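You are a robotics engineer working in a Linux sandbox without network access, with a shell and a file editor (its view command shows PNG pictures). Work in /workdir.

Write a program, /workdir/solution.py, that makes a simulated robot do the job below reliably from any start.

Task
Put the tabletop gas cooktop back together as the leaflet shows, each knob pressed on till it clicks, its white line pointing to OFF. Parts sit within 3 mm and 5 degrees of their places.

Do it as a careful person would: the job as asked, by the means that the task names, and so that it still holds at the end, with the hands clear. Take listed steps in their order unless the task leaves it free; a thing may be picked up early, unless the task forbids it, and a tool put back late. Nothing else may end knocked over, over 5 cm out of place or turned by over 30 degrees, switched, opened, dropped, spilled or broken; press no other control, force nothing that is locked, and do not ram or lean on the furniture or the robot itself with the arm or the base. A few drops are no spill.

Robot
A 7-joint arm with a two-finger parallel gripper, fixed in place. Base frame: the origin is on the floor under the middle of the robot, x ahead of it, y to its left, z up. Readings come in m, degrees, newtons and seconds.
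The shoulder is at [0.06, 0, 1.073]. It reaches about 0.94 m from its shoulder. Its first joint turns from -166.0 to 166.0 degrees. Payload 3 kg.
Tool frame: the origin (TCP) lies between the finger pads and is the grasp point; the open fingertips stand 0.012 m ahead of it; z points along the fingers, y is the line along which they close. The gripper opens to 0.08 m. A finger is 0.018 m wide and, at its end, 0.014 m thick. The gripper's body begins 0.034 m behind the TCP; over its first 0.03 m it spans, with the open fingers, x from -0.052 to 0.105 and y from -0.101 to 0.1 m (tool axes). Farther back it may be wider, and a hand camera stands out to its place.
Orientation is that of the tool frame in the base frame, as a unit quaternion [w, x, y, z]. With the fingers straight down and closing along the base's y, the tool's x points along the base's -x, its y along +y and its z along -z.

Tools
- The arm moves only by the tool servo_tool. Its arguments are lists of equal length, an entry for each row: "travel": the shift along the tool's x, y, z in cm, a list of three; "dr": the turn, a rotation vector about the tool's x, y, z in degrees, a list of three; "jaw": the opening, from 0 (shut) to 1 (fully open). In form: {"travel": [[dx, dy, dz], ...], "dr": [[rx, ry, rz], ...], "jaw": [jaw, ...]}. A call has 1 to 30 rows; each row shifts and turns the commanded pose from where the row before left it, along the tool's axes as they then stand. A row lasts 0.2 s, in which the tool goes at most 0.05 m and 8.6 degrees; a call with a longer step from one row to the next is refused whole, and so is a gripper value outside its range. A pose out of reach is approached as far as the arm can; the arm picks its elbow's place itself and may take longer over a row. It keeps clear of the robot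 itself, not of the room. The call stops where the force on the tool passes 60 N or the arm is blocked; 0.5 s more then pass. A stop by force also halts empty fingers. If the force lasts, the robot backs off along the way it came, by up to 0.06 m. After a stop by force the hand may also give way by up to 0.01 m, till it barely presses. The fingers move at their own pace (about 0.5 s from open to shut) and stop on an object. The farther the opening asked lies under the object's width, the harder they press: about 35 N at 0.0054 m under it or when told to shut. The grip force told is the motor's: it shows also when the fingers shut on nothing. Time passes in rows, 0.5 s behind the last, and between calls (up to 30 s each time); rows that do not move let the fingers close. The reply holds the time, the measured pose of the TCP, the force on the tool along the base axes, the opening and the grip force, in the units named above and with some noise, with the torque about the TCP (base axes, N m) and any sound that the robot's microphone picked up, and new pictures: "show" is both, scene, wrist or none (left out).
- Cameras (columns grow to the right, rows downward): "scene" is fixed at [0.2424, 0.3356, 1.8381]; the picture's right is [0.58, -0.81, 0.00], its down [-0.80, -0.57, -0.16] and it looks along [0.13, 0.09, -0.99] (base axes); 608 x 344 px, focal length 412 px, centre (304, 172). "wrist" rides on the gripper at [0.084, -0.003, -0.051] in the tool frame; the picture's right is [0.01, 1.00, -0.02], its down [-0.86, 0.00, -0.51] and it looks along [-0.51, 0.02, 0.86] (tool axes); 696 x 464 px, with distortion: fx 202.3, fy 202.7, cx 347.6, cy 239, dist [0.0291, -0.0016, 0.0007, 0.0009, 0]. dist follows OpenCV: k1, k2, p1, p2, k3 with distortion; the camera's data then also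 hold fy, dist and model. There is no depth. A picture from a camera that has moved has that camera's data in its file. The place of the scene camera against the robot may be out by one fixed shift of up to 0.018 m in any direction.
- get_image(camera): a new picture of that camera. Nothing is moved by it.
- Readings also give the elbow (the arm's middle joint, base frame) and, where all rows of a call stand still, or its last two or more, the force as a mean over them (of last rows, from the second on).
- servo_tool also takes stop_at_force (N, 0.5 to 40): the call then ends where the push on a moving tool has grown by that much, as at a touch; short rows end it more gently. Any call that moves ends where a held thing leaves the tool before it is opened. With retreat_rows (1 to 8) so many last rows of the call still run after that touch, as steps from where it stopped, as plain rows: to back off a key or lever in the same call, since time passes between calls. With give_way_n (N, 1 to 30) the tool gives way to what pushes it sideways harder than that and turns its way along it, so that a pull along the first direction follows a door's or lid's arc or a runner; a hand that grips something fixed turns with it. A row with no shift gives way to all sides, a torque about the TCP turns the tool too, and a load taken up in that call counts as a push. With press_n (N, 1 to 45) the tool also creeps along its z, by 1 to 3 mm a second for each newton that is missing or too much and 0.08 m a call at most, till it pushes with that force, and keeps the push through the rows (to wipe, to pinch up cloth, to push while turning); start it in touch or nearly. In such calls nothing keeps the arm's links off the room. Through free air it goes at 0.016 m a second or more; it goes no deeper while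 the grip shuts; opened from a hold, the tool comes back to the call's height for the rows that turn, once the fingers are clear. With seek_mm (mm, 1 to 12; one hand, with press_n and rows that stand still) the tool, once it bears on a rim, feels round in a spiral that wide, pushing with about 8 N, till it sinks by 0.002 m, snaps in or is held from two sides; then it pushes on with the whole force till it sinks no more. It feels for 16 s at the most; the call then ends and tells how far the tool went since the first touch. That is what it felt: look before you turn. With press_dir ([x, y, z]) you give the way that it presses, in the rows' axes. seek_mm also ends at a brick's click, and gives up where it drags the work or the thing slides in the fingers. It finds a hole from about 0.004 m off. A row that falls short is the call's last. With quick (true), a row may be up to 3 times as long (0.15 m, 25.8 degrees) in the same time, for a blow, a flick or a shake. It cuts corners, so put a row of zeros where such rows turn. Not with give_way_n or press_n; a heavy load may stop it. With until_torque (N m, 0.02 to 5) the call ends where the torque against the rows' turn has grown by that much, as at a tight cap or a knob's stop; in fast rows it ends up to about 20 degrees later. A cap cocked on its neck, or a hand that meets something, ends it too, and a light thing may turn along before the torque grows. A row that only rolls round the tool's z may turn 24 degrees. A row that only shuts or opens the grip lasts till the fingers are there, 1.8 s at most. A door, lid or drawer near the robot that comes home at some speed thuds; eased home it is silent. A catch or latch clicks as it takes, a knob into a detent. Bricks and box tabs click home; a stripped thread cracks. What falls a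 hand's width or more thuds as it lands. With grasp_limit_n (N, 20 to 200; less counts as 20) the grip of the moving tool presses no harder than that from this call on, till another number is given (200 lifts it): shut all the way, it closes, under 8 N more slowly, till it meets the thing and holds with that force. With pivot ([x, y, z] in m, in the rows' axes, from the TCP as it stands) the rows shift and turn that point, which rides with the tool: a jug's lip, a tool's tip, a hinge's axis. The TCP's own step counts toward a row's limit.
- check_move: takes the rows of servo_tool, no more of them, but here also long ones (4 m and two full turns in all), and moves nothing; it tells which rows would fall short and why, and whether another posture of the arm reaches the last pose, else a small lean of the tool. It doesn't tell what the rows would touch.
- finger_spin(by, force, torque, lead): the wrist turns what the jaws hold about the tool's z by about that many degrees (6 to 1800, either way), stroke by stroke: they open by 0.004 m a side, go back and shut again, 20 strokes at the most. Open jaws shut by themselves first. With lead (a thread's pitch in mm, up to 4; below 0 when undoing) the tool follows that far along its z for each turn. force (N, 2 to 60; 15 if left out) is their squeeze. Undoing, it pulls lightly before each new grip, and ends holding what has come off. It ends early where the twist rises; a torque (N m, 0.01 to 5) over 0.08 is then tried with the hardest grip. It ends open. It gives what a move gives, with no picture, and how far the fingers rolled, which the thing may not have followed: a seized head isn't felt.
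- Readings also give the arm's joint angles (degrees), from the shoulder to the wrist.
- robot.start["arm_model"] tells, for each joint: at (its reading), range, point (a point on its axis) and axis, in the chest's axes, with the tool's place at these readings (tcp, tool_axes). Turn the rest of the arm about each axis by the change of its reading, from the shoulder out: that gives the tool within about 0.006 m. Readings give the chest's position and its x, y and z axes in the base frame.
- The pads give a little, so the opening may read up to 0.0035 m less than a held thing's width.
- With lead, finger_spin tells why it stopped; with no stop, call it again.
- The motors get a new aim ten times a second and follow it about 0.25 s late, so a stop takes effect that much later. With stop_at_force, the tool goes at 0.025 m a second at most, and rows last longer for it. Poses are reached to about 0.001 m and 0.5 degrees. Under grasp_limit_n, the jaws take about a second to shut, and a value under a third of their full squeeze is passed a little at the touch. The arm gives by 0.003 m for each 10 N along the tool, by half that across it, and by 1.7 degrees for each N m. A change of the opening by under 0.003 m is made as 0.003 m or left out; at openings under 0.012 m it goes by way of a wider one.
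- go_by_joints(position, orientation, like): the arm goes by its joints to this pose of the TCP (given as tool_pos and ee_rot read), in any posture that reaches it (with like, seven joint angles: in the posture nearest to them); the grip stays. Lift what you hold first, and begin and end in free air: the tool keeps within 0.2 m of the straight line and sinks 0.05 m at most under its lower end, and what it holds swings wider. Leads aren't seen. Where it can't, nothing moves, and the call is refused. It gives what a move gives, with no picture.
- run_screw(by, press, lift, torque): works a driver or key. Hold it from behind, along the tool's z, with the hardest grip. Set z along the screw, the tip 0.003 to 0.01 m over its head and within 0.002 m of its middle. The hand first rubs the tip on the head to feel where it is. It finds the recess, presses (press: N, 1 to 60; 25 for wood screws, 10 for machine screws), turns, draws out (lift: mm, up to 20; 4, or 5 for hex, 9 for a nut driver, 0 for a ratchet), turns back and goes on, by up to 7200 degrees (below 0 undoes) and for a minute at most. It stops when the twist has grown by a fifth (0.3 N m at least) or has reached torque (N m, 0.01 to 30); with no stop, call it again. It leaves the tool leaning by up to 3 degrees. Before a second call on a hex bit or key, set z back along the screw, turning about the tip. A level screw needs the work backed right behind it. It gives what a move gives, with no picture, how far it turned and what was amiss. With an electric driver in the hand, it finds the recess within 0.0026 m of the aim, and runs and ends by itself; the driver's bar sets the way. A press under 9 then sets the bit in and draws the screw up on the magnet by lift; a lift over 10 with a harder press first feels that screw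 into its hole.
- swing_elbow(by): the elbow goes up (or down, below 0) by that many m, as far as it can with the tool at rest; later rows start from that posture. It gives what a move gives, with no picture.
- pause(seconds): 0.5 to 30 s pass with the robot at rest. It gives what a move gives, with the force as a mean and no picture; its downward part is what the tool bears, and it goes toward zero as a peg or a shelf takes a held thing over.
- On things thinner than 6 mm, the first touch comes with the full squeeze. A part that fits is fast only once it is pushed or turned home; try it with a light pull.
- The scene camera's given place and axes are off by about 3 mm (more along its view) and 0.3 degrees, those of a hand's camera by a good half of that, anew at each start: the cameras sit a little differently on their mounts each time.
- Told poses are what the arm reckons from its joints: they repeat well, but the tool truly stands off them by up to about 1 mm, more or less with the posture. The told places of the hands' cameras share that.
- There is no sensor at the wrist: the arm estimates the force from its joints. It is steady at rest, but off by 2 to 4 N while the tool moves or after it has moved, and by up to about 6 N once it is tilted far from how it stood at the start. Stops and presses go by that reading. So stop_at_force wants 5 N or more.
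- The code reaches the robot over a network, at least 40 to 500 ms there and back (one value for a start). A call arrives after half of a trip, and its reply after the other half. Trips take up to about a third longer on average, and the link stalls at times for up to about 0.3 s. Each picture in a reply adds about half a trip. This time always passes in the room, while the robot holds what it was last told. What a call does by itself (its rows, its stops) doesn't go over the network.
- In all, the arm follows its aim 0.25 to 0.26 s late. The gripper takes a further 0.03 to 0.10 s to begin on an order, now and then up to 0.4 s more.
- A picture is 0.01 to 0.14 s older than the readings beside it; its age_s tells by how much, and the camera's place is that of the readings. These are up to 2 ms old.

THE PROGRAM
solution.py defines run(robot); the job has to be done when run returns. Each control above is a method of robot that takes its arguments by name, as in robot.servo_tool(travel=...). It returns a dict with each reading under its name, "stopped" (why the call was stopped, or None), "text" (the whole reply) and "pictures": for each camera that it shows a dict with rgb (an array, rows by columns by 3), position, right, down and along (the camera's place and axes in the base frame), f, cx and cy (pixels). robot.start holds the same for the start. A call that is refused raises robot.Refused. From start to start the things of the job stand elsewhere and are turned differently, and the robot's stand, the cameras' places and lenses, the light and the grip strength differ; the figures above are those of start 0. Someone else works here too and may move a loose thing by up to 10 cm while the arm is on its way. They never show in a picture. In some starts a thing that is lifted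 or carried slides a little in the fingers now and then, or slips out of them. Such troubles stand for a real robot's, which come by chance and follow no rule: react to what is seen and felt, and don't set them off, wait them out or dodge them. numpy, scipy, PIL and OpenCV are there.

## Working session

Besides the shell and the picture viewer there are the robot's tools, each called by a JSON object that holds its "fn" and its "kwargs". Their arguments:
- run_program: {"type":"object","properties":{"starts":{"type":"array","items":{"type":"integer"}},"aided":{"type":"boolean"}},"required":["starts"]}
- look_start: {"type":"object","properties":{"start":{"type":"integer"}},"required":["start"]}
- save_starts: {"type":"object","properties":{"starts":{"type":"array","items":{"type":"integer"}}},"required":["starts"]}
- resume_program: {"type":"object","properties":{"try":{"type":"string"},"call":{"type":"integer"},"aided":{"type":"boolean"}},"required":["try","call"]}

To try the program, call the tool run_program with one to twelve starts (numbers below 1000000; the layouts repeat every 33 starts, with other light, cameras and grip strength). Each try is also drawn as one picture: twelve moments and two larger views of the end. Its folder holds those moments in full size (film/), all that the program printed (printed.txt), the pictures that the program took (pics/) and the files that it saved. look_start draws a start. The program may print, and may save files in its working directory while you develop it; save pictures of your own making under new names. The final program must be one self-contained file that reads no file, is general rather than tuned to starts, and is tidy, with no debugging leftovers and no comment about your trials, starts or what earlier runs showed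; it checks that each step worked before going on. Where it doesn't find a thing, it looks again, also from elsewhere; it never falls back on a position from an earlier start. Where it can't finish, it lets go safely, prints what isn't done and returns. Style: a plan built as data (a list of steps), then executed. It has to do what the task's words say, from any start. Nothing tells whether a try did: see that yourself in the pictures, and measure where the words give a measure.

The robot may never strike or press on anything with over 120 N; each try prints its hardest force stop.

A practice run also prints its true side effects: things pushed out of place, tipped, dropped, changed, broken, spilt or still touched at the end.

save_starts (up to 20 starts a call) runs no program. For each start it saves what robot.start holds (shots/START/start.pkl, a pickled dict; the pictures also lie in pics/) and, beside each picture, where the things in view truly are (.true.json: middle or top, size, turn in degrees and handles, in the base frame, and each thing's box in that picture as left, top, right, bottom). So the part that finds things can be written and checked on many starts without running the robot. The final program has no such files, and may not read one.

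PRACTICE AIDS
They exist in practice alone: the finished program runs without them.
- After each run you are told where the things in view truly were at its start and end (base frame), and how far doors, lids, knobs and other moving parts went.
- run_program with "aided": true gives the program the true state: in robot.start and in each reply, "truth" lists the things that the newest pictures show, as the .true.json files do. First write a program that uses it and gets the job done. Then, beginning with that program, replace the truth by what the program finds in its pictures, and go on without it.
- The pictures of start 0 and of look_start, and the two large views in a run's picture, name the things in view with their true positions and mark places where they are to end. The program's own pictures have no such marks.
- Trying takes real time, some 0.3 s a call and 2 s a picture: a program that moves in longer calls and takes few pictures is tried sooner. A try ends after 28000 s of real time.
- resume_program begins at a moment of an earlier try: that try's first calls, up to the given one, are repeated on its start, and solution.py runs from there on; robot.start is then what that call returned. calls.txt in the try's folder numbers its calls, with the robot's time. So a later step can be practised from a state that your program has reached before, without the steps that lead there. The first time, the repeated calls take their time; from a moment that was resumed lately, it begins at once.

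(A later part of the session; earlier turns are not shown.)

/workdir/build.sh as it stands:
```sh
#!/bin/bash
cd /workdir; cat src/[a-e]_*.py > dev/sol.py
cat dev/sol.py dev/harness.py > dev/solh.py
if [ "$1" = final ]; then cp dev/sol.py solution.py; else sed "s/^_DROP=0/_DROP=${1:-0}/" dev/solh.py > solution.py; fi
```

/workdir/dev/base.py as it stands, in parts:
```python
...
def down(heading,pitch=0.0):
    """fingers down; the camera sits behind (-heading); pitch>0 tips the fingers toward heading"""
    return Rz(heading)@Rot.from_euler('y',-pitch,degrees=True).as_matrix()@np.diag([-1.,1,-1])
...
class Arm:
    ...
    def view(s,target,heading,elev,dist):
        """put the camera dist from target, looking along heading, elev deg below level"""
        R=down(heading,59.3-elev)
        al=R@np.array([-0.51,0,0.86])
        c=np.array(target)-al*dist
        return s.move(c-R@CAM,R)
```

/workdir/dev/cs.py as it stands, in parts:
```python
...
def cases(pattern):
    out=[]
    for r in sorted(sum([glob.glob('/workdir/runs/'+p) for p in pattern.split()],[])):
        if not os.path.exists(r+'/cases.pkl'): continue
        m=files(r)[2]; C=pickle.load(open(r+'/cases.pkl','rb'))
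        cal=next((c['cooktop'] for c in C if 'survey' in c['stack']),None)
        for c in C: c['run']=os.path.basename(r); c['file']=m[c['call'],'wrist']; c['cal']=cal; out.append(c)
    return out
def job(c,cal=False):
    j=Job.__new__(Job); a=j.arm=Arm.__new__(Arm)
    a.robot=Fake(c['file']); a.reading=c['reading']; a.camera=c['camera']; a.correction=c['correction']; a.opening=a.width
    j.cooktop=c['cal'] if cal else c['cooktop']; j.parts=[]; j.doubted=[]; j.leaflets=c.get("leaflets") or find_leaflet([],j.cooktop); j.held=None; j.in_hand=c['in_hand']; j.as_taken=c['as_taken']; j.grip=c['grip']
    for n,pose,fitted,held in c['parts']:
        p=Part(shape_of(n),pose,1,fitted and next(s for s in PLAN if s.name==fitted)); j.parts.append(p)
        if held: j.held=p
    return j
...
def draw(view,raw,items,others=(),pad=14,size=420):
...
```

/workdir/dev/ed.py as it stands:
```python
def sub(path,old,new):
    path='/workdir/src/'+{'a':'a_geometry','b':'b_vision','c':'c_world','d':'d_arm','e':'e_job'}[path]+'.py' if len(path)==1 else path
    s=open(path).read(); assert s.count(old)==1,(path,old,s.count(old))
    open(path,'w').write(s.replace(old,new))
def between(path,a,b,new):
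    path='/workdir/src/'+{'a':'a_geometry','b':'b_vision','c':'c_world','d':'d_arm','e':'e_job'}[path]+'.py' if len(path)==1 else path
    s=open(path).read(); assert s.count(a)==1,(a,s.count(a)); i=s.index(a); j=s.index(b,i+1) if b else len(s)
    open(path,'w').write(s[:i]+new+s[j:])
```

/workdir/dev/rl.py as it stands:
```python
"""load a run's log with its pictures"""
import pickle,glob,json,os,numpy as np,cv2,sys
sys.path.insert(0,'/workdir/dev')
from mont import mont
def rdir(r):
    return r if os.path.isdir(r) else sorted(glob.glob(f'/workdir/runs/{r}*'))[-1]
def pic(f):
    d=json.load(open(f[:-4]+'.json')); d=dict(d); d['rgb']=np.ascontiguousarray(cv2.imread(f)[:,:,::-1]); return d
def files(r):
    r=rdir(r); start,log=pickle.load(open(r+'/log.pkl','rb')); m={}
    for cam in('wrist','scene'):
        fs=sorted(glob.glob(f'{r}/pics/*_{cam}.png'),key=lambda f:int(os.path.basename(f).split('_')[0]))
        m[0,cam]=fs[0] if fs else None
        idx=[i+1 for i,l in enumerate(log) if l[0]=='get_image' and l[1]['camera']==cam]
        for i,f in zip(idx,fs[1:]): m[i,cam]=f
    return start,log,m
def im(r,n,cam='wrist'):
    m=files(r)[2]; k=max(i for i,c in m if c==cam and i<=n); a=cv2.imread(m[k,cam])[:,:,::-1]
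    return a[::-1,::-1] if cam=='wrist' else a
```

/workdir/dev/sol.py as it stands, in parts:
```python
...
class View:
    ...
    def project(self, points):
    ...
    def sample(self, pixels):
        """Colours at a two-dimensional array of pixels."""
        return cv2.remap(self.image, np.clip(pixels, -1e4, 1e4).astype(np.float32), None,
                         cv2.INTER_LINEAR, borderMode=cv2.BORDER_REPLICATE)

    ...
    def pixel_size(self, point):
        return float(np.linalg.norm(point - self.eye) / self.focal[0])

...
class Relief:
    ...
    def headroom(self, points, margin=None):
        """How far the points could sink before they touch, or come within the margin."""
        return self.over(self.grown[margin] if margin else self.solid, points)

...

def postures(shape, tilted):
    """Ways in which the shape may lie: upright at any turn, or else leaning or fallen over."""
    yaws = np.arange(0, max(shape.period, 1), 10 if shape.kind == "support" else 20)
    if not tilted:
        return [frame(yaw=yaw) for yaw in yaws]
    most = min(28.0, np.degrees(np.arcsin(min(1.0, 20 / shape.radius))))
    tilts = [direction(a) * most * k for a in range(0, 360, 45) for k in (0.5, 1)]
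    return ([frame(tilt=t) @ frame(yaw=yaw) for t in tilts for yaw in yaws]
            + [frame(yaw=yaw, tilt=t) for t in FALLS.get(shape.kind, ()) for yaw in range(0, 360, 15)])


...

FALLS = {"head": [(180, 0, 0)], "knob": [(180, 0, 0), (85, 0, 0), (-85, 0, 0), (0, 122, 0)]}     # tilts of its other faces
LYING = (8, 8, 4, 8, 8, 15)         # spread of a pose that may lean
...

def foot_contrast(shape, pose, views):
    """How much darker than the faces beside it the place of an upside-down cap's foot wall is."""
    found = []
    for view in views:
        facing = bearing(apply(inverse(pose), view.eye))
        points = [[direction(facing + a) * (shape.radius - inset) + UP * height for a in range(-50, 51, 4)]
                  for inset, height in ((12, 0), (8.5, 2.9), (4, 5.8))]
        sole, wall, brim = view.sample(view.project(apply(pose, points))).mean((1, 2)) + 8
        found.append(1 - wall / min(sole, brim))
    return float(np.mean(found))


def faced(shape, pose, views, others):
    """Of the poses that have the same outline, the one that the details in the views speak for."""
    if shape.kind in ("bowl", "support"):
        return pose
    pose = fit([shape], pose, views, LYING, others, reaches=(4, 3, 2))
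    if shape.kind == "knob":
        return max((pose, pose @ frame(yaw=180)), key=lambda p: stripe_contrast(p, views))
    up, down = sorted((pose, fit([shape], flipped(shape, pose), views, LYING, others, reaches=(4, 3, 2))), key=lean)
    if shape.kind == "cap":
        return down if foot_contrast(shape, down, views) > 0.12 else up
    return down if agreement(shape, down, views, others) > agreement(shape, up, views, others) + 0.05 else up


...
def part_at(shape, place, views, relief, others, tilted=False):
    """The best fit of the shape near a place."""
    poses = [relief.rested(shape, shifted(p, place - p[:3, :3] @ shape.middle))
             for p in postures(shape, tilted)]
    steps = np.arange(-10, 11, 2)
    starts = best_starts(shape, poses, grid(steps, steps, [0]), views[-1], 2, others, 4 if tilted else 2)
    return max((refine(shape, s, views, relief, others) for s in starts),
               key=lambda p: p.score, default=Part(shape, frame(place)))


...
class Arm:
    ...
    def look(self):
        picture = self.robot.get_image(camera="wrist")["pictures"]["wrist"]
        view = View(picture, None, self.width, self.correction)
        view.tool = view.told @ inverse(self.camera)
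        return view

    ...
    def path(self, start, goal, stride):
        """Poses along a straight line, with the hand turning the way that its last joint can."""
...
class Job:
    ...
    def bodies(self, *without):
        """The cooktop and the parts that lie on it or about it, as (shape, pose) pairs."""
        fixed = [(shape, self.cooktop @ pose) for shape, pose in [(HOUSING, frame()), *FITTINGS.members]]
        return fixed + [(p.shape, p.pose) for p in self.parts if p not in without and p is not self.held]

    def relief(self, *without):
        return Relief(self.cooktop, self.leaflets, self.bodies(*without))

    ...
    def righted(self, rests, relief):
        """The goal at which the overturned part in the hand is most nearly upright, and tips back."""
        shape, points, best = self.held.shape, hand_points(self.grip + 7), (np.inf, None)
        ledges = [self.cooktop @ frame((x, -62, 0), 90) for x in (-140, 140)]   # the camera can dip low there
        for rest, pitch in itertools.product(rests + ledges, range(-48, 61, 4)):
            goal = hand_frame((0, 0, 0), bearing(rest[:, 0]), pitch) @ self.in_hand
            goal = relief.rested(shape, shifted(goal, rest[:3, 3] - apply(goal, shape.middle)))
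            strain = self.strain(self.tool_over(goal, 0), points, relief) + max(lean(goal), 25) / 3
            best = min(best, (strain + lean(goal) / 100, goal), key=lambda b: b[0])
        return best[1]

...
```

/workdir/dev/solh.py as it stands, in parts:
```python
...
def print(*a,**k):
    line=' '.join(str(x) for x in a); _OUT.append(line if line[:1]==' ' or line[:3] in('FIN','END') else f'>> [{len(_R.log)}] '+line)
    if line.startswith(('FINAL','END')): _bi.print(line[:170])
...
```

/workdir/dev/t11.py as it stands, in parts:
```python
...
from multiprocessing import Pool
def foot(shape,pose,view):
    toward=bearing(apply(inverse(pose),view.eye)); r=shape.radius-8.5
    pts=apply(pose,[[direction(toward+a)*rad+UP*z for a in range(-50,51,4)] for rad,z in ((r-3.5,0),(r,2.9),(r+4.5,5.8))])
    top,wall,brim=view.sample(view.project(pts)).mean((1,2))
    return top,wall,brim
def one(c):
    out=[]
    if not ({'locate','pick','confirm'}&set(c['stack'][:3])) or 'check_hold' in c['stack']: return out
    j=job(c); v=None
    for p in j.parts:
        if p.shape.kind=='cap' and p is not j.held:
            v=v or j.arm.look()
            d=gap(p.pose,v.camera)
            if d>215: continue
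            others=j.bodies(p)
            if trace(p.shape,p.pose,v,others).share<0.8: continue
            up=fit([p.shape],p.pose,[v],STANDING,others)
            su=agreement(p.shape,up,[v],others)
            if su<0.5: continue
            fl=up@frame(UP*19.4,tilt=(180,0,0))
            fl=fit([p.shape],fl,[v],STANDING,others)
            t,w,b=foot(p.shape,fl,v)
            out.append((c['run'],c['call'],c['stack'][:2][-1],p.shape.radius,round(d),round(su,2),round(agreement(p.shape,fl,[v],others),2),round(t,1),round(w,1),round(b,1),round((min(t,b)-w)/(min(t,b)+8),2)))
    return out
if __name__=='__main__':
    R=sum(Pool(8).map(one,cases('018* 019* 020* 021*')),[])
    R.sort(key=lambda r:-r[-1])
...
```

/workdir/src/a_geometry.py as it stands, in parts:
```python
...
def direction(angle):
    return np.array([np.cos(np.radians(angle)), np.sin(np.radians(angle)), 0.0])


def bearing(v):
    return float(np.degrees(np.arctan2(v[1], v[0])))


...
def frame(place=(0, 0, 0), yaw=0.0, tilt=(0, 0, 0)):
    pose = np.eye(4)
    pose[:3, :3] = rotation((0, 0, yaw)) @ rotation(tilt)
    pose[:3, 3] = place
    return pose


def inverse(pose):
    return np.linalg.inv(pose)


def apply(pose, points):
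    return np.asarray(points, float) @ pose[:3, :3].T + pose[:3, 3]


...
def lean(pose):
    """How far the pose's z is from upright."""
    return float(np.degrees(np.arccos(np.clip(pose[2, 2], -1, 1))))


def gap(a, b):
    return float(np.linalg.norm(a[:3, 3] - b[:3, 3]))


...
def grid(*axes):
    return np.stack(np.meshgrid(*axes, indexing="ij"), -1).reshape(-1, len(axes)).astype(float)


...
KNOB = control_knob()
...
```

```bash
cd /workdir && cat > dev/t12.py <<'E'
from cs import *
def crop(c,name,gain,size=300,R=45):
    j=job(c); v=j.arm.look(); raw=pic(c['file'])['rgb'].astype(float)
    T=[t for t in c['truth'] if name in t['name']]; t=max(T,key=lambda t:t['tilt']); p=np.array(t['centre'])*1000
    cen=v.project(p); s=size/(2*R/v.pixel_size(p)*1.15)
    M=np.array([[s,0,size/2-cen[0]*s],[0,s,size/2-cen[1]*s]])
    return cv2.warpAffine(np.clip(raw*gain,0,255).astype(np.uint8),M,(size,size),flags=cv2.INTER_CUBIC)[::-1,::-1]
if __name__=='__main__':
    L=[('026_start2',45,'large burner cap',3),('026_start2',67,'large burner cap',3),('026_start2',69,'large burner cap',3),('026_start2',23,'large burner cap',3),('026_start2',91,'large burner head',1),
    ('026_start2',138,'knob',2),('026_start2',140,'knob',2),('023_start2',131,'knob',2),('023_start2',136,'knob',2),('025_start2',152,'knob',2)]
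    ims=[crop(next(c for c in cases(r) if c['call']==n),name,g,R=30 if name=='knob' else 45) for r,n,name,g in L]
    cv2.imwrite('/tmp/a.png',np.vstack([np.hstack(ims[:5]),np.hstack(ims[5:])])[:,:,::-1])
E
cd dev && python t12.py
```

```text
(no output)
```

View /tmp/a.png

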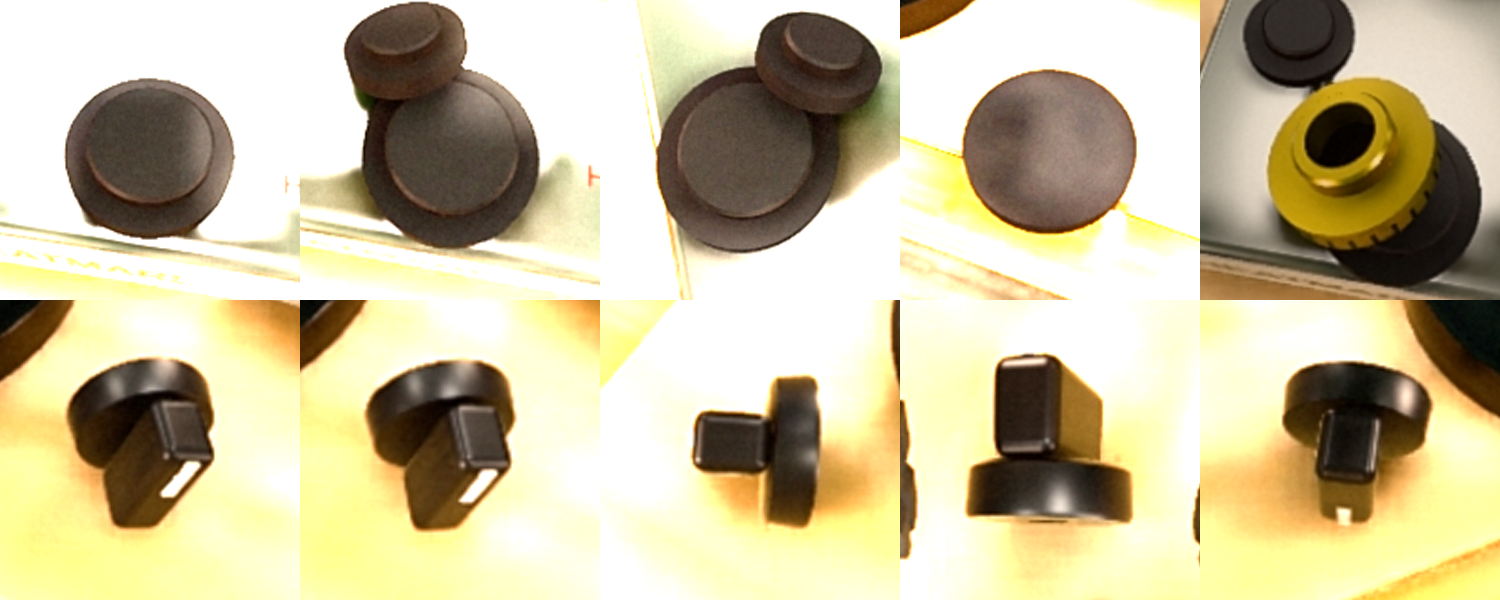

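```bash
cd /workdir && python - <<'E'
import sys; sys.path.insert(0,'dev')
from ed import *
between('dev/t11.py','def foot(','def one(','''def foot(shape,pose,view):
    pts=[[direction(a)*(shape.radius-8.5+d) for a in range(0,360,3)] for d in np.arange(-3.75,4,1.5)]
    sh=view.sample(view.project(apply(pose,pts))).mean(2).reshape(6,12,10).mean(2)
    rough=np.abs(np.diff(sh,2,axis=0)).max(0)
    return np.median(rough),np.median(sh),np.median(rough/(sh.mean(0)+10))
''')
sub('dev/t11.py',"round(b,1),round((min(t,b)-w)/(min(t,b)+8),2)","round(b,1),round(b,3)")
sub('dev/t11.py',"018* 019* 020* 021*","01[4-9]* 02*")
E
cd dev; python t11.py; cat > t13.py <<'E'
from cs import *
ims=[]
for r,n in [('026_start2',138),('026_start2',140),('023_start2',131),('023_start2',133),('023_start2',136),('025_start2',152),('025_start2',157),('024_start2',111),('024_start2',113),('022_start2',53)]:
    c=next(c for c in cases(r) if c['call']==n); j=job(c); v=j.arm.look()
    t=max([t for t in c['truth'] if 'knob' in t['name']],key=lambda t:t['tilt']); p=np.array(t['centre'])*1000
    j.parts=[q for q in j.parts if q.shape is not KNOB and gap(q.pose,frame(p))>50]
    best=part_at(KNOB,p+(3,-3,0),[v],j.relief(),j.bodies(),True)
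    print(r,n,t['tilt'],round(lean(best.pose)),round(best.score,2),apply(best.pose,KNOB.middle)-p)
    ims.append(draw(v,pic(c['file'])['rgb'],[(KNOB,best.pose,(255,0,0))],size=300))
cv2.imwrite('/tmp/a.png',np.vstack([np.hstack(ims[:5]),np.hstack(ims[5:])])[:,:,::-1])
E
python t13.py
```

```text
352
019_start35 196 install 29.000000000000004 133 1.0 0.93 24.4 20.2 0.6 0.637
026_start2 69 locate 22.000000000000004 174 0.88 0.85 19.3 21.7 0.4 0.432
020_start14 141 install 22.000000000000004 142 0.99 0.89 11.6 37.8 0.4 0.359
019_start35 193 locate 29.000000000000004 177 0.99 0.99 12.5 37.7 0.3 0.337
019_start35 150 locate 29.000000000000004 179 1.0 1.0 11.6 20.2 0.3 0.319
018_start4 73 install 22.000000000000004 139 0.93 0.87 13.2 31.6 0.3 0.294
019_start35 277 confirm 29.000000000000004 194 0.81 0.81 9.0 32.3 0.3 0.289
019_start35 72 install 22.000000000000004 169 0.8 0.68 19.3 49.5 0.3 0.285
019_start35 389 confirm 29.000000000000004 193 0.79 0.79 9.2 31.8 0.3 0.283
020_start13 80 install 22.000000000000004 148 0.95 0.9 14.7 41.8 0.3 0.28
021_start21 94 install 29.000000000000004 156 0.82 0.69 23.7 57.9 0.3 0.28
020_start14 73 install 22.000000000000004 199 0.76 0.65 25.9 53.7 0.3 0.278
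019_start38 111 install 29.000000000000004 136 1.0 0.92 13.9 30.1 0.3 0.264
021_start19 132 install 22.000000000000004 165 1.0 0.91 17.4 51.1 0.3 0.254
021_start21 117 install 29.000000000000004 128 0.94 0.83 16.7 32.6 0.2 0.249
021_start18 150 install 22.000000000000004 131 1.0 0.9 10.5 22.9 0.2 0.246
019_start38 128 install 29.000000000000004 138 1.0 0.93 12.3 29.7 0.2 0.238
021_start20 74 install 22.000000000000004 172 0.84 0.68 28.7 82.7 0.2 0.237
020_start13 127 install 29.000000000000004 134 1.0 0.92 25.1 42.2 0.2 0.235
019_start35 153 install 29.000000000000004 133 0.71 0.59 5.3 12.7 0.2 0.229
020_start13 71 install 22.000000000000004 199 0.79 0.64 22.1 77.0 0.2 0.214
021_start15 72 install 22.000000000000004 191 0.82 0.7 16.2 52.3 0.2 0.214
[0.02 0.03 0.04 0.07 0.24]
[ 0.8   0.9   1.1   1.5   2.1   3.5  14.03]
026_start2 138 85 165 0.56 [ 0.43  1.58 -2.43]
026_start2 140 85 153 0.49 [ 0.23  3.38 -7.24]
023_start2 131 85 84 0.37 [0.09 4.47 1.05]
023_start2 133 85 82 0.55 [ 5.01 -3.45  8.5 ]
023_start2 136 85 82 0.44 [ 1.35 -0.09  4.57]
025_start2 152 93 95 0.69 [ 0.96 -0.   -0.33]
025_start2 157 93 167 0.38 [ 9.57  4.88 -7.31]
024_start2 111 101 136 0.67 [ 1.75  0.73 -2.33]
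024_start2 113 101 129 0.83 [ 0.95  0.91 -2.05]
022_start2 53 122 122 0.78 [ 0.16  0.16 -0.64]
```

View /tmp/a.png

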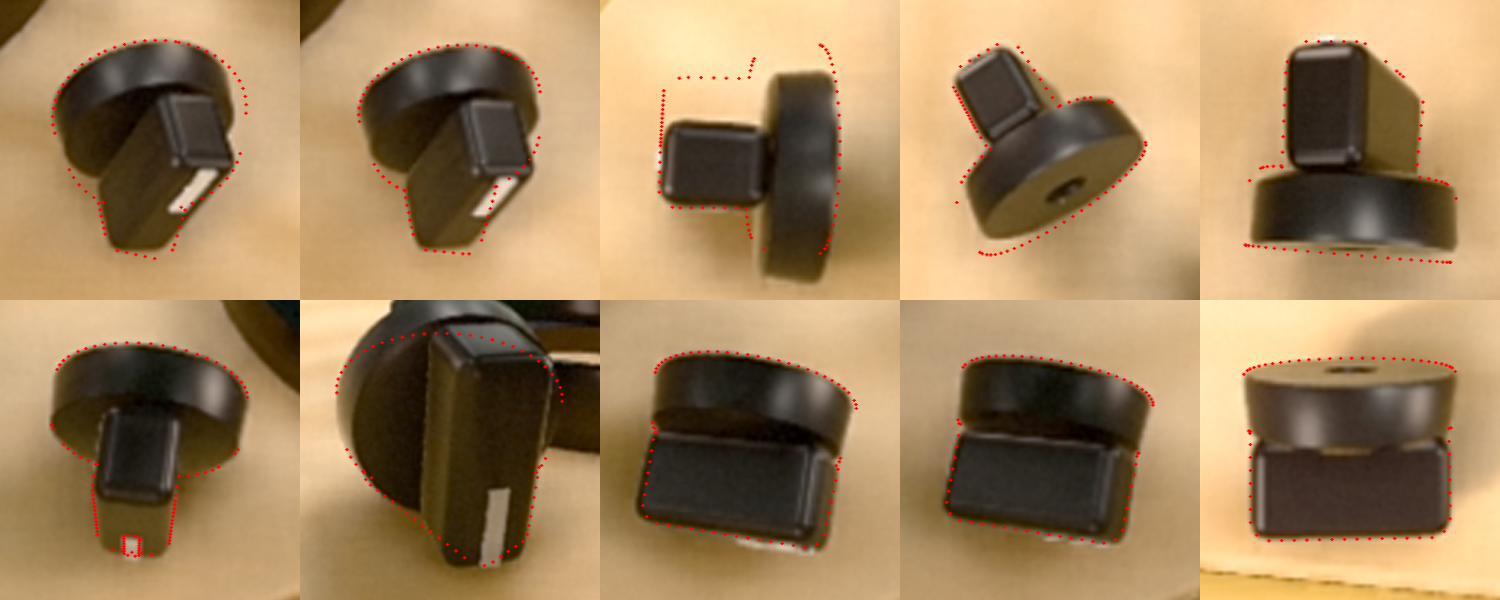

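```bash
cd /workdir && python - <<'E'
import sys; sys.path.insert(0,'dev')
from ed import *
between('dev/t11.py','def foot(','def one(','''def foot(shape,pose,view):
    f=bearing(apply(inverse(pose),view.eye))
    pts=[[direction(a+f)*(shape.radius-8.5+d) for a in range(-87,91,3)] for d in np.arange(-3.75,4,1.5)]
    sh=view.sample(view.project(apply(pose,pts))).mean(2).reshape(6,6,10).mean(2)
    rough=np.abs(np.diff(sh,2,axis=0)).max(0)
    return np.median(rough),np.median(sh),np.median(rough/(sh.mean(0)+10))
''')
sub('dev/t11.py',"            if su<0.5: continue","            if su<0.7: continue")
between('c','FALLS =','def postures','''# The other ways in which small parts can come to rest, as (tilt, turn about their own axis).
FALLS = {"head": [(180, 0), (90, 0)], "cap": [(90, 0)],
         "knob": [(180, 0), (122, 0), (101, 20), (86, 45), (85, 67), (93, 90), (85, 113), (86, 135), (101, 160)]}


''')
sub('c','''            + [frame(yaw=yaw, tilt=t) for t in FALLS.get(shape.kind, ()) for yaw in range(0, 360, 15)])''',
'''            + [frame(yaw=yaw, tilt=(0, tilt, 0)) @ frame(yaw=turn) for tilt, turn in FALLS.get(shape.kind, ())
               for yaw in (yaws if tilt == 180 else range(0, 360, 15))])''')
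E
./build.sh; cd dev; python t11.py; python t13.py
```

```text
343
019_start35 215 confirm 29.000000000000004 166 0.94 0.95 11.5 18.8 0.4 0.444
019_start35 196 install 29.000000000000004 133 1.0 0.93 12.6 17.6 0.4 0.437
019_start35 277 confirm 29.000000000000004 194 0.81 0.81 12.2 20.4 0.4 0.381
019_start35 150 locate 29.000000000000004 179 1.0 1.0 12.7 19.7 0.4 0.376
019_start35 389 confirm 29.000000000000004 193 0.79 0.79 12.9 19.1 0.4 0.375
019_start35 193 locate 29.000000000000004 177 0.99 0.99 13.5 23.8 0.3 0.347
025_start2 74 locate 29.000000000000004 144 0.97 0.97 7.7 15.5 0.3 0.335
026_start2 69 locate 22.000000000000004 174 0.88 0.85 10.0 20.8 0.3 0.325
019_start35 213 confirm 29.000000000000004 166 0.73 0.77 8.0 19.1 0.3 0.317
019_start35 153 install 29.000000000000004 133 0.71 0.59 8.1 15.2 0.3 0.272
022_start2 29 locate 22.000000000000004 200 1.0 1.0 7.6 21.9 0.3 0.269
022_start2 55 locate 29.000000000000004 201 0.99 0.99 4.6 38.0 0.1 0.104
022_start2 53 locate 29.000000000000004 187 0.93 1.0 3.5 28.3 0.1 0.093
020_start16 220 confirm 22.000000000000004 184 0.85 0.86 4.6 47.8 0.1 0.086
019_start35 293 locate 22.000000000000004 207 0.78 0.79 4.1 44.5 0.1 0.084
020_start16 291 confirm 22.000000000000004 185 0.8 0.82 4.4 48.4 0.1 0.081
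021_start49 210 confirm 29.000000000000004 196 0.78 0.79 3.1 30.3 0.1 0.081
021_start19 118 install 29.000000000000004 133 1.0 0.94 2.8 18.4 0.1 0.078
021_start19 222 confirm 22.000000000000004 186 0.88 0.89 3.5 39.6 0.1 0.077
018_start39 232 confirm 22.000000000000004 188 0.79 0.81 2.9 31.9 0.1 0.074
018_start39 238 locate 22.000000000000004 198 0.84 0.84 3.2 34.2 0.1 0.074
021_start19 155 install 22.000000000000004 137 1.0 0.9 3.5 27.6 0.1 0.07
[0.01 0.02 0.03 0.05 0.08]
[0.6 0.7 0.8 1.1 1.4 1.9 3.5]
026_start2 138 85 165 0.56 [ 0.43  1.58 -2.43]
026_start2 140 85 153 0.49 [ 0.23  3.38 -7.24]
023_start2 131 85 84 0.37 [0.09 4.47 1.05]
023_start2 133 85 82 0.55 [ 5.01 -3.45  8.5 ]
023_start2 136 85 82 0.44 [ 1.35 -0.09  4.57]
025_start2 152 93 95 0.69 [ 0.96 -0.   -0.33]
025_start2 157 93 167 0.38 [ 9.57  4.88 -7.31]
024_start2 111 101 136 0.67 [ 1.75  0.73 -2.33]
024_start2 113 101 129 0.83 [ 0.95  0.91 -2.05]
022_start2 53 122 122 0.78 [ 0.16  0.16 -0.64]Traceback (most recent call last):
  File "<stdin>", line 11, in <module>
  File "/workdir/dev/ed.py", line 7, in between
    s=open(path).read(); assert s.count(a)==1,(a,s.count(a)); i=s.index(a); j=s.index(b,i+1) if b else len(s)
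                                ^^^^^^^^^^^^^
AssertionError: ('FALLS =', 2)
```

```bash
cd /workdir && python - <<'E'
import sys; sys.path.insert(0,'dev')
from ed import *
between('c','FALLS = {"head": [(180, 0, 0)], "knob"','LYING =','')
between('c','FALLS =','def postures','''# The other ways in which small parts can come to rest, as (tilt, turn about their own axis).
FALLS = {"head": [(180, 0), (90, 0)], "cap": [(90, 0)],
         "knob": [(180, 0), (122, 0), (101, 20), (86, 45), (85, 67), (93, 90), (85, 113), (86, 135), (101, 160)]}


''')
sub('c','''            + [frame(yaw=yaw, tilt=t) for t in FALLS.get(shape.kind, ()) for yaw in range(0, 360, 15)])''',
'''            + [frame(yaw=yaw, tilt=(0, tilt, 0)) @ frame(yaw=turn) for tilt, turn in FALLS.get(shape.kind, ())
               for yaw in (yaws if tilt == 180 else range(0, 360, 15))])''')
between('c','def foot_contrast(','def faced','''def shows_foot(shape, pose, view):
    """Whether a view shows the sharp near edge of the foot of a cap that lies upside down."""
    facing = bearing(apply(inverse(pose), view.eye))
    points = [[direction(facing + angle) * (shape.radius - 8.5 + offset) for angle in range(-73, 75, 3)]
              for offset in np.arange(-3.75, 4, 1.5)]
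    shades = view.sample(view.project(apply(pose, points))).reshape(6, 5, -1).mean(2)
    return np.median(np.abs(np.diff(shades, 2, axis=0)).max(0) / (shades.mean(0) + 10)) > 0.16


''')
sub('c',"down if foot_contrast(shape, down, views) > 0.12 else up","down if all(shows_foot(shape, down, view) for view in views) else up")
sub('dev/t11.py',"range(-87,91,3)","range(-73,75,3)"); sub('dev/t11.py',"reshape(6,6,10)","reshape(6,5,10)"); sub('dev/t11.py',"R[:22]","R[:15]")
sub('e','''        ledges = [self.cooktop @ frame((x, -62, 0), 90) for x in (-140, 140)]   # the camera can dip low there
        for rest, pitch in itertools.product(rests + ledges, range(-48, 61, 4)):
''','''        ledges = [self.cooktop @ frame((x, -62, 0), 90) for x in (-150, -100, 100, 150)]    # the camera can dip there
        ledges = [p for p in ledges if relief.headroom(apply(p, grid(range(-50, 15, 3), range(-35, 36, 3), [1]))) > 0]
        for rest, pitch in itertools.product(rests + ledges, range(-48, 61, 4)):
''')
E
./build.sh; cd dev; python t11.py; python t13.py
```

```text
343
019_start35 193 locate 29.000000000000004 177 0.99 0.99 16.6 22.5 0.6 0.581
019_start35 215 confirm 29.000000000000004 166 0.94 0.95 11.6 18.7 0.5 0.488
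025_start2 74 locate 29.000000000000004 144 0.97 0.97 9.7 14.1 0.4 0.439
022_start2 29 locate 22.000000000000004 200 1.0 1.0 11.3 19.7 0.4 0.433
019_start35 389 confirm 29.000000000000004 193 0.79 0.79 10.1 19.0 0.4 0.426
019_start35 150 locate 29.000000000000004 179 1.0 1.0 14.8 19.3 0.4 0.415
026_start2 69 locate 22.000000000000004 174 0.88 0.85 12.4 20.7 0.4 0.41
019_start35 277 confirm 29.000000000000004 194 0.81 0.81 10.7 19.4 0.4 0.409
019_start35 213 confirm 29.000000000000004 166 0.73 0.77 8.2 18.2 0.3 0.35
019_start35 196 install 29.000000000000004 133 1.0 0.93 9.7 16.8 0.3 0.299
019_start35 153 install 29.000000000000004 133 0.71 0.59 5.1 15.1 0.2 0.224
022_start2 55 locate 29.000000000000004 201 0.99 0.99 7.2 35.8 0.2 0.192
019_start35 391 confirm 22.000000000000004 182 0.74 0.75 5.5 33.5 0.1 0.131
019_start35 316 confirm 22.000000000000004 182 0.79 0.82 5.8 37.3 0.1 0.126
020_start14 277 confirm 22.000000000000004 189 0.71 0.74 4.5 33.9 0.1 0.105
[0.01 0.02 0.03 0.05 0.09]
[0.4  0.5  0.7  1.   1.4  2.1  4.49]
026_start2 138 85 85 0.94 [0.12 0.03 0.2 ]
026_start2 140 85 85 0.96 [ 0.07 -0.15 -0.05]
023_start2 131 85 90 0.78 [ 1.57  2.32 -0.85]
023_start2 133 85 84 0.89 [ 0.21  0.88 -1.51]
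023_start2 136 85 85 0.64 [-0.18  0.39 -1.01]
025_start2 152 93 90 0.38 [ 6.3  -2.04  5.35]
025_start2 157 93 102 0.64 [21.92  5.53 -3.14]
024_start2 111 101 136 0.67 [ 1.75  0.73 -2.33]
024_start2 113 101 129 0.83 [ 0.95  0.91 -2.05]
022_start2 53 122 119 0.71 [-0.01 -0.2   0.77]
```

```bash
cd /workdir && python - <<'E'
import sys; sys.path.insert(0,'dev')
from ed import *
sub('c',"others, 4 if tilted else 2)","others, 2 + 2 * tilted + len(poses) // 80)")
E
./build.sh; cd dev; python t13.py; python - <<'E'
from t12 import *
a=cv2.imread('/tmp/a.png')
ims=[crop(next(c for c in cases(r) if c['call']==n),name,3) for r,n,name in [('022_start2',29,'small burner cap'),('022_start2',55,'large burner cap'),('019_start35',391,'small burner cap'),('019_start35',153,'large burner cap'),('020_start14',277,'small burner cap')]]
cv2.imwrite('/tmp/a.png',np.vstack([a,np.hstack(ims)[:,:,::-1]]))
E
```

```text
026_start2 138 85 85 0.94 [0.13 0.04 0.18]
026_start2 140 85 85 0.96 [ 0.06 -0.15 -0.04]
023_start2 131 85 90 0.78 [ 1.57  2.32 -0.85]
023_start2 133 85 84 0.89 [ 0.21  0.88 -1.51]
023_start2 136 85 85 0.65 [-0.19  0.39 -1.05]
025_start2 152 93 8 0.39 [6.03 2.64 3.12]
025_start2 157 93 102 0.64 [21.92  5.53 -3.14]
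024_start2 111 101 136 0.67 [ 1.75  0.73 -2.33]
024_start2 113 101 129 0.83 [ 0.95  0.91 -2.05]
022_start2 53 122 122 0.78 [ 0.16  0.16 -0.64]Traceback (most recent call last):
  File "<stdin>", line 3, in <module>
  File "/workdir/dev/t12.py", line 4, in crop
    T=[t for t in c['truth'] if name in t['name']]; t=max(T,key=lambda t:t['tilt']); p=np.array(t['centre'])*1000
                  ~^^^^^^^^^
TypeError: 'NoneType' object is not iterable
```

View /tmp/a.png

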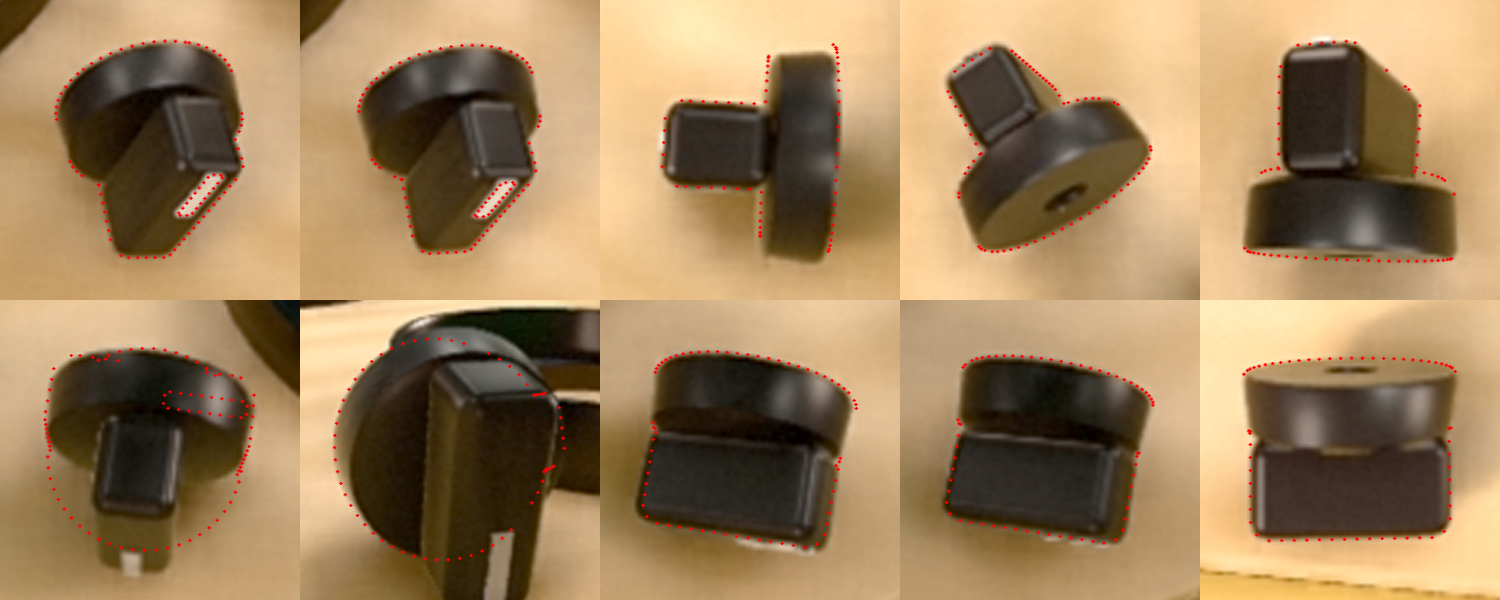

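```bash
cd /workdir/dev; python - <<'E'
from t12 import *
ims=[crop(next(c for c in cases(r) if c['call']==n),name,3) for r,n,name in [('022_start2',29,'small burner cap'),('022_start2',55,'large burner cap'),('019_start35',391,'small burner cap'),('019_start35',153,'large burner cap')]]
cv2.imwrite('/tmp/a.png',np.hstack(ims)[:,:,::-1])
E
```

```text
(no output)
```

View /tmp/a.png

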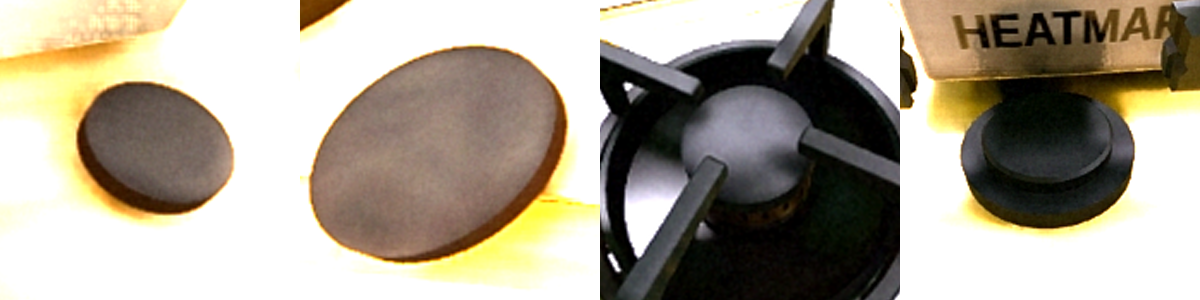

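```bash
cd /workdir && python - <<'E'
import sys; sys.path.insert(0,'dev')
from ed import *
sub('c',"range(-73, 75, 3)","range(-88, 90, 3)"); sub('c',"reshape(6, 5, -1)","reshape(6, 6, -1)")
sub('c',"others, 2 + 2 * tilted + len(poses) // 80)","others, 5 if tilted else 2)")
E
./build.sh && cat dev/flip.py >> solution.py && python -c "import solution"
```

```text
(no output)
```

{"fn": "run_program", "kwargs": {"starts": [2,7], "aided": true}}

```text
start 2: the program ran to its end; ended at 375 s after 176 calls; force stops 0; side effects: none; picture: runs/027_start2/film.png
truly, at the start (base frame, m): large drip bowl middle [0.104, 0.612, 0.755], turned -31.0 degrees; large burner head middle [0.431, 0.384, 0.756], turned 21.0 degrees; large burner cap middle [0.165, 0.488, 0.753], turned -133.0 degrees; large pan support middle [0.186, 0.769, 0.772], turned -31.0 degrees; small drip bowl middle [0.634, 0.272, 0.755], turned 128.0 degrees; small burner head middle [0.35, 0.42, 0.756], turned 54.0 degrees; small burner cap middle [0.519, 0.336, 0.753], turned -89.0 degrees; small pan support middle [0.774, 0.449, 0.772], turned -7.0 degrees; cooktop knob middle [0.005, 0.693, 0.759], turned 174.0 degrees; cooktop knob middle [0.769, 0.277, 0.759], turned -73.0 degrees
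truly, at the end (base frame, m): large drip bowl middle [0.104, 0.612, 0.755], turned -31.0 degrees; large burner head middle [0.494, 0.354, 0.756], turned -32.0 degrees; large burner cap middle [0.327, 0.538, 0.803], turned -83.0 degrees; large pan support middle [0.186, 0.769, 0.772], turned -31.0 degrees; small drip bowl middle [0.634, 0.272, 0.755], turned 128.0 degrees; small burner head middle [0.338, 0.459, 0.756], turned -108.0 degrees; small burner cap middle [0.53, 0.421, 0.803], turned -168.0 degrees; small pan support middle [0.774, 0.449, 0.772], turned -7.0 degrees; cooktop knob middle [0.254, 0.446, 0.759], turned -138.0 degrees; cooktop knob middle [0.769, 0.277, 0.759], turned -73.0 degrees; tabletop gas cooktop middle [0.446, 0.57, 0.779], turned -31.0 degrees; cooktop board middle [0.422, 0.53, 0.742], turned -31.0 degrees
END cpu 39 calls 176 t 375 fmax 5

start 7: the program ran to its end; ended at 275 s after 146 calls; force stops 0; side effects: none; picture: runs/027_start7/film.png
truly, at the start (base frame, m): large drip bowl middle [0.274, 0.483, 0.759], turned -53.0 degrees; large burner head middle [0.329, 0.332, 0.76], turned -21.0 degrees; large burner cap middle [0.477, 0.139, 0.758], turned 57.0 degrees; large pan support middle [0.459, 0.67, 0.776], turned -55.0 degrees; small drip bowl middle [0.629, -0.009, 0.759], turned 142.0 degrees; small burner head middle [0.418, 0.222, 0.76], turned 76.0 degrees; small burner cap middle [0.52, 0.071, 0.758], turned -80.0 degrees; small pan support middle [0.767, 0.06, 0.776], turned 158.0 degrees; cooktop knob middle [0.263, 0.612, 0.763], turned 138.0 degrees; cooktop knob middle [0.818, -0.037, 0.763], turned -65.0 degrees; tabletop gas cooktop middle [0.573, 0.313, 0.783], turned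 -53.0 degrees; cooktop board middle [0.536, 0.285, 0.746], turned -53.0 degrees
truly, at the end (base frame, m): large drip bowl middle [0.274, 0.483, 0.759], turned -53.0 degrees; large burner head middle [0.671, 0.17, 0.81], turned 59.0 degrees; large burner cap middle [0.477, 0.139, 0.758], turned 57.0 degrees; large pan support middle [0.459, 0.67, 0.776], turned -55.0 degrees; small drip bowl middle [0.629, -0.009, 0.759], turned 142.0 degrees; small burner head middle [0.625, 0.173, 0.813], turned -79.0 degrees; small burner cap middle [0.449, 0.341, 0.808], turned 152.0 degrees; small pan support middle [0.767, 0.06, 0.776], turned 158.0 degrees; cooktop knob middle [0.301, 0.351, 0.767], turned -21.0 degrees; cooktop knob middle [0.818, -0.037, 0.763], turned -65.0 degrees; tabletop gas cooktop middle [0.573, 0.313, 0.783], turned -53.0 degrees; cooktop board middle [0.536, 0.285, 0.746], turned -53.0 degrees
END cpu 37 calls 146 t 275 fmax 4
```

```bash
cd /workdir && for k in 2 7; do echo == $k; tail -n +15 runs/027_start$k/trace.txt | grep -v -E 'measure.*True.*tilt 0.[0-9]/0' | cut -c1-140 | head -70; done
```

```text
== 2
  [23 t=59 cpu=0.1] choose_grasp w=58 cost 46.0 fits=False at [-1.9  1.1 -0.7] twist 132 tilt 48 slack 346
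  [35] release at [-100.   -69.    25.3] yaw 152 lean 71.7 F [2.9, 0.2, 3.6]
   !!FLIPPED large burner cap [(180, '[-86. -84.   7.]')]
  [43 t=103 cpu=0.3] measure large burner cap False 0.99 at [-100.   -69.    25.3] yaw 152 lean 71.7 ERR [-0.8 26.  21. ] tilt 71.7/180
  [45 t=105 cpu=0.1] measure large burner cap True 0.99 at [-85.9 -84.   15.1] yaw 31 lean 179.8 ERR [-0.1 -0.3  0.9] tilt 179.8/180
  [47 t=108 cpu=0.1] measure large burner cap True 1.00 at [-85.9 -84.4  15.3] yaw 31 lean 179.5 ERR [-0.2 -0.6  1.1] tilt 179.5/180
   !!SEEN large burner cap 180 1.0 [(180, '[-86. -84.   7.]')]
  [47 t=108 cpu=0.1] choose_grasp w=58 cost 42.0 fits=False at [-1.9  1.1 -0.7] twist -34 tilt 48 slack 286
  [50 t=115 cpu=0.6] measure large burner cap True 0.79 at [-85.8 -84.2  -4.2] yaw 31 lean 3.0 ERR [-0.2 -0.1 -3.4] tilt 3.0/180
>> [50] large burner cap it has been moved
  [54 t=122 cpu=0.1] choose_grasp w=44 cost 46.0 fits=False at [-1.6  1.6 -0.7] twist 189 tilt 48 slack 298
  [66] release at [149.7 -69.7  19.8] yaw 166 lean 75.8 F [2.2, 0.7, 4.0]
   !!FLIPPED small burner cap [(180, '[148. -80.   7.]')]
  [74 t=166 cpu=0.1] measure small burner cap True 1.00 at [148.7 -80.4  15.4] yaw 166 lean 179.9 ERR [ 0.4 -0.1  1.2] tilt 179.9/180
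  [76 t=170 cpu=0.1] measure small burner cap True 1.00 at [148.8 -80.2  15.3] yaw 166 lean 179.9 ERR [ 0.5 -0.1  1.1] tilt 179.9/180
   !!SEEN small burner cap 180 1.0 [(180, '[148. -80.   7.]')]
  [76 t=170 cpu=0.2] choose_grasp w=44 cost 42.0 fits=False at [-0.6 -2.2 -0.7] twist 19 tilt 48 slack 263
  [79 t=175 cpu=0.1] measure small burner cap True 0.89 at [148.7 -80.3  -4. ] yaw 166 lean 0.1 ERR [ 0.5 -0.1 -3.1] tilt 0.1/180
>> [79] small burner cap it has been moved
  [83 t=181 cpu=0.1] choose_grasp w=57 cost 46.0 fits=False at [-1.6  1.6  3.7] twist 179 tilt 48 slack 327
  [95] release at [ 134.7 -177.9  -17.4] yaw 156 lean 96.1 F [0.8, -0.5, 2.8]
   !!FLIPPED large burner head [(0, '[ 152. -156.  -40.]')]
   !!SEEN large burner head 0 0.88 [(0, '[ 152. -156.  -40.]')]
  [105 t=228 cpu=0.1] choose_grasp w=43 cost 46.0 fits=False at [-1.9  1.1  3.7] twist 155 tilt 48 slack 353
  [117] release at [ -39.7 -180.   -23.7] yaw -163 lean 100.1 F [1.0, 0.5, 3.4]
   !!FLIPPED small burner head [(0, '[ -36. -146.  -40.]')]
  [125 t=270 cpu=0.3] measure small burner head False 0.78 at [ -39.7 -180.   -23.7] yaw -163 lean 100.1 ERR [-15.4 -18.9  14.9] tilt 100.1/
  [127 t=275 cpu=0.3] measure small burner head False 0.49 at [  44.2 -242.9  -34.2] yaw 90 lean 86.6 ERR [  24.4 -115.8    6.7] tilt 86.6/0
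   !!SEEN small burner head 0 0.86 [(0, '[ -36. -146.  -40.]')]
  [131 t=282 cpu=0.1] choose_grasp w=32 cost 0.0 fits=False at [ 2.2  0.  27.7] twist 79 tilt 48 slack 48
  [139 t=296 cpu=0.0] check_hold w=31.0 score 0.94 d=[-0.9 -0.3  0.5] r=[ 0.5 -0.4  0.2] ERR [-0.1 -0.2  0.5] tilt 0.7/0 dyaw -0.8 at [-442.
   !!FLIPPED left knob [(122, '[-212. -196.  -38.]'), (0, '[427. -82. -37.]')]
  [149 t=315 cpu=1.6] measure cooktop knob False 0.90 at [-220. -180.  -50.] yaw 31 lean 0.0 ERR [ 1.6 17.9  1.6] tilt 0.0/122 dyaw 96.0
  [151 t=325 cpu=0.0] measure cooktop knob True 0.94 at [-216.6 -185.7  -30.6] yaw -67 lean 120.6 ERR [ 0.4 -0.1  1. ] tilt 120.6/122 dyaw -
  [153 t=328 cpu=0.1] measure cooktop knob True 0.93 at [-216.5 -185.5  -31.3] yaw -65 lean 121.4 ERR [0.6 0.1 0.1] tilt 121.4/122 dyaw 0.5
   !!SEEN left knob 121 0.93 [(122, '[-212. -196.  -38.]'), (0, '[427. -82. -37.]')]
  [153 t=328 cpu=0.1] choose_grasp w=35 cost 16.7 fits=False at [ 6.9  0.  -1.4] twist 185 tilt 48 slack 333
  [156 t=336 cpu=0.1] measure cooktop knob True 0.90 at [-216.3 -185.6  -30.6] yaw -66 lean 121.0 ERR [ 0.7 -0.1  0.8] tilt 121.0/122 dyaw -
  [161 t=343 cpu=0.0] check_hold w=33.8 score 1.00 d=[0.1 0.3 0.2] r=[ 0.  0. -0.] ERR [ 0.5 -0.6  0.3] tilt 121.1/122 dyaw -0.7 at [-215.9 
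  [165 t=356 cpu=0.1] check_hold w=33.8 score 0.57 d=[ 1.1  0.8 -1.2] r=[-1.9  0.4  1.9] ERR [-1.1 -1.6  1.3] tilt 49.9/51 dyaw 2.7 at [-100
  [167] release at [-100.1 -190.1  -36.6] yaw -91 lean 49.2 F [2.2, 1.3, 3.1]
  [173 t=368 cpu=1.6] measure cooktop knob False 0.90 at [-100.1 -190.1  -36.6] yaw -91 lean 49.2 ERR [11.6 16.5  9.4] tilt 49.2/0 dyaw 16.6
   !!SEEN left knob 0 0.91 [(0, '[-102. -200.  -37.]'), (0, '[427. -82. -37.]')]
END cpu 39 calls 176 t 375 fmax 5
== 7
  [23 t=47 cpu=0.1] choose_grasp w=58 cost 46.0 fits=False at [-2.2  0.6 -0.7] twist 176 tilt 48 slack 400
      [28] ## servo_tool {'stop_at_force': 9} ['out of reach, approached as far as the arm can: row 5 (row 5: joint 5 at its end (1 is at th
>> [30] large burner cap the fingers didn't close on it
  [34 t=73 cpu=0.1] choose_grasp w=44 cost 46.0 fits=False at [-2.2  0.6 -0.7] twist 186 tilt 48 slack 382
  [46] release at [-99.8 -68.8  18.5] yaw 138 lean 76.2 F [-1.9, -1.2, 0.6]
   !!FLIPPED small burner cap [(180, '[-98. -79.   7.]')]
  [54 t=111 cpu=0.1] measure small burner cap True 1.00 at [-99.6 -78.8  14.1] yaw 138 lean 179.9 ERR [-1.3  1.5 -0.4] tilt 179.9/180
  [56 t=114 cpu=0.1] measure small burner cap True 1.00 at [-99.6 -79.1  14.7] yaw 138 lean 179.9 ERR [-1.5  1.3  0.1] tilt 179.9/180
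   !!SEEN small burner cap 180 1.0 [(180, '[-98. -79.   7.]')]
  [56 t=114 cpu=0.1] choose_grasp w=44 cost 42.0 fits=False at [-1.6 -1.6 -0.7] twist -2 tilt 48 slack 366
  [59 t=118 cpu=0.1] measure small burner cap True 0.86 at [-99.5 -78.9  15.3] yaw 138 lean 178.2 ERR [-1.5  1.2  0.8] tilt 178.2/180
      [63] ## servo_tool {} ['stopped in row 4: the held thing left the tool; the commanded pose is now the measured one'] [-1.5, -1.2, -1.9
>> [63] small burner cap the arm was stopped: stopped in row 4: the held thing left the tool; the commanded pose is now the measured one
  [68 t=130 cpu=0.1] choose_grasp w=57 cost 46.0 fits=False at [-2.2  0.6  3.7] twist 144 tilt 48 slack 423
  [80] release at [149.2 -71.4  24.4] yaw 130 lean 71.8 F [-2.3, -2.0, -0.3]
   !!FLIPPED large burner head [(0, '[174.  -3.   9.]')]
  [88 t=167 cpu=0.3] measure large burner head False 0.78 at [149.2 -71.4  24.4] yaw 130 lean 71.8 ERR [-62.1 -15.   18.5] tilt 71.8/0
   !!SEEN large burner head 0 0.8 [(0, '[174.  -3.   9.]')]
  [92 t=171 cpu=0.1] choose_grasp w=43 cost 46.0 fits=False at [-2.2 -0.   3.7] twist 148 tilt 48 slack 430
  [104] release at [150.1 -71.8  19. ] yaw 92 lean 79.7 F [-2.6, -2.6, 1.0]
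   !!FLIPPED small burner head [(26, '[145. -37.  12.]')]
  [112 t=207 cpu=0.3] measure small burner head False 0.80 at [150.1 -71.8  19. ] yaw 92 lean 79.7 ERR [-16.6 -18.7   8.8] tilt 79.7/26
  [114 t=209 cpu=0.1] measure small burner head True 0.81 at [139.5 -43.5  31.6] yaw -138 lean 158.5 ERR [-4.7  1.9 10.4] tilt 158.5/26
  [116 t=212 cpu=0.5] measure small burner head True 0.78 at [145.  -33.    4.1] yaw -138 lean 25.4 ERR [-0.8  2.6  1.2] tilt 25.4/26
   !!SEEN small burner head 25 0.78 [(26, '[145. -37.  12.]')]
  [119 t=217 cpu=0.1] choose_grasp w=13 cost 0.0 fits=False at [ 0.   2.2 27.2] twist 156 tilt 48 slack 237
  [127 t=232 cpu=0.0] check_hold w=12.3 score 0.86 d=[-2.8  0.7  1.5] r=[ 0.  -0.1 -0.1] ERR [-2.8 -1.1 -0.4] tilt 0.8/0 dyaw -0.7 at [-424.
   !!FLIPPED left knob [(93, '[-191. -191.  -34.]'), (0, '[429.  -8. -38.]')]
  [137 t=250 cpu=1.6] measure cooktop knob False 0.77 at [-200. -180.  -50.] yaw 53 lean 0.0 ERR [ 3.6 13.6 -2.7] tilt 0.0/93 dyaw 21.0
  [139 t=259 cpu=0.0] measure cooktop knob True 0.85 at [-309.7  -79.7  -24.2] yaw -118 lean 127.7 ERR [  9.4 156.3   1.7] tilt 127.7/93 dya
  [141 t=262 cpu=1.6] measure cooktop knob False 0.85 at [-309.7  -79.7  -24.2] yaw -118 lean 127.7 ERR [  9.4 156.3   1.7] tilt 127.7/93 dy
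  [143 t=266 cpu=0.1] measure cooktop knob True 0.82 at [-313.9  -79.6  -21.2] yaw 63 lean 122.7 ERR [  7.  158.4   5.6] tilt 122.7/93 dyaw 
  [145 t=270 cpu=1.5] measure cooktop knob False 0.82 at [-313.9  -79.6  -21.2] yaw 63 lean 122.7 ERR [  7.  158.4   5.6] tilt 122.7/93 dyaw
>> [145] left knob it isn't where it was seen
END cpu 37 calls 146 t 275 fmax 4
```

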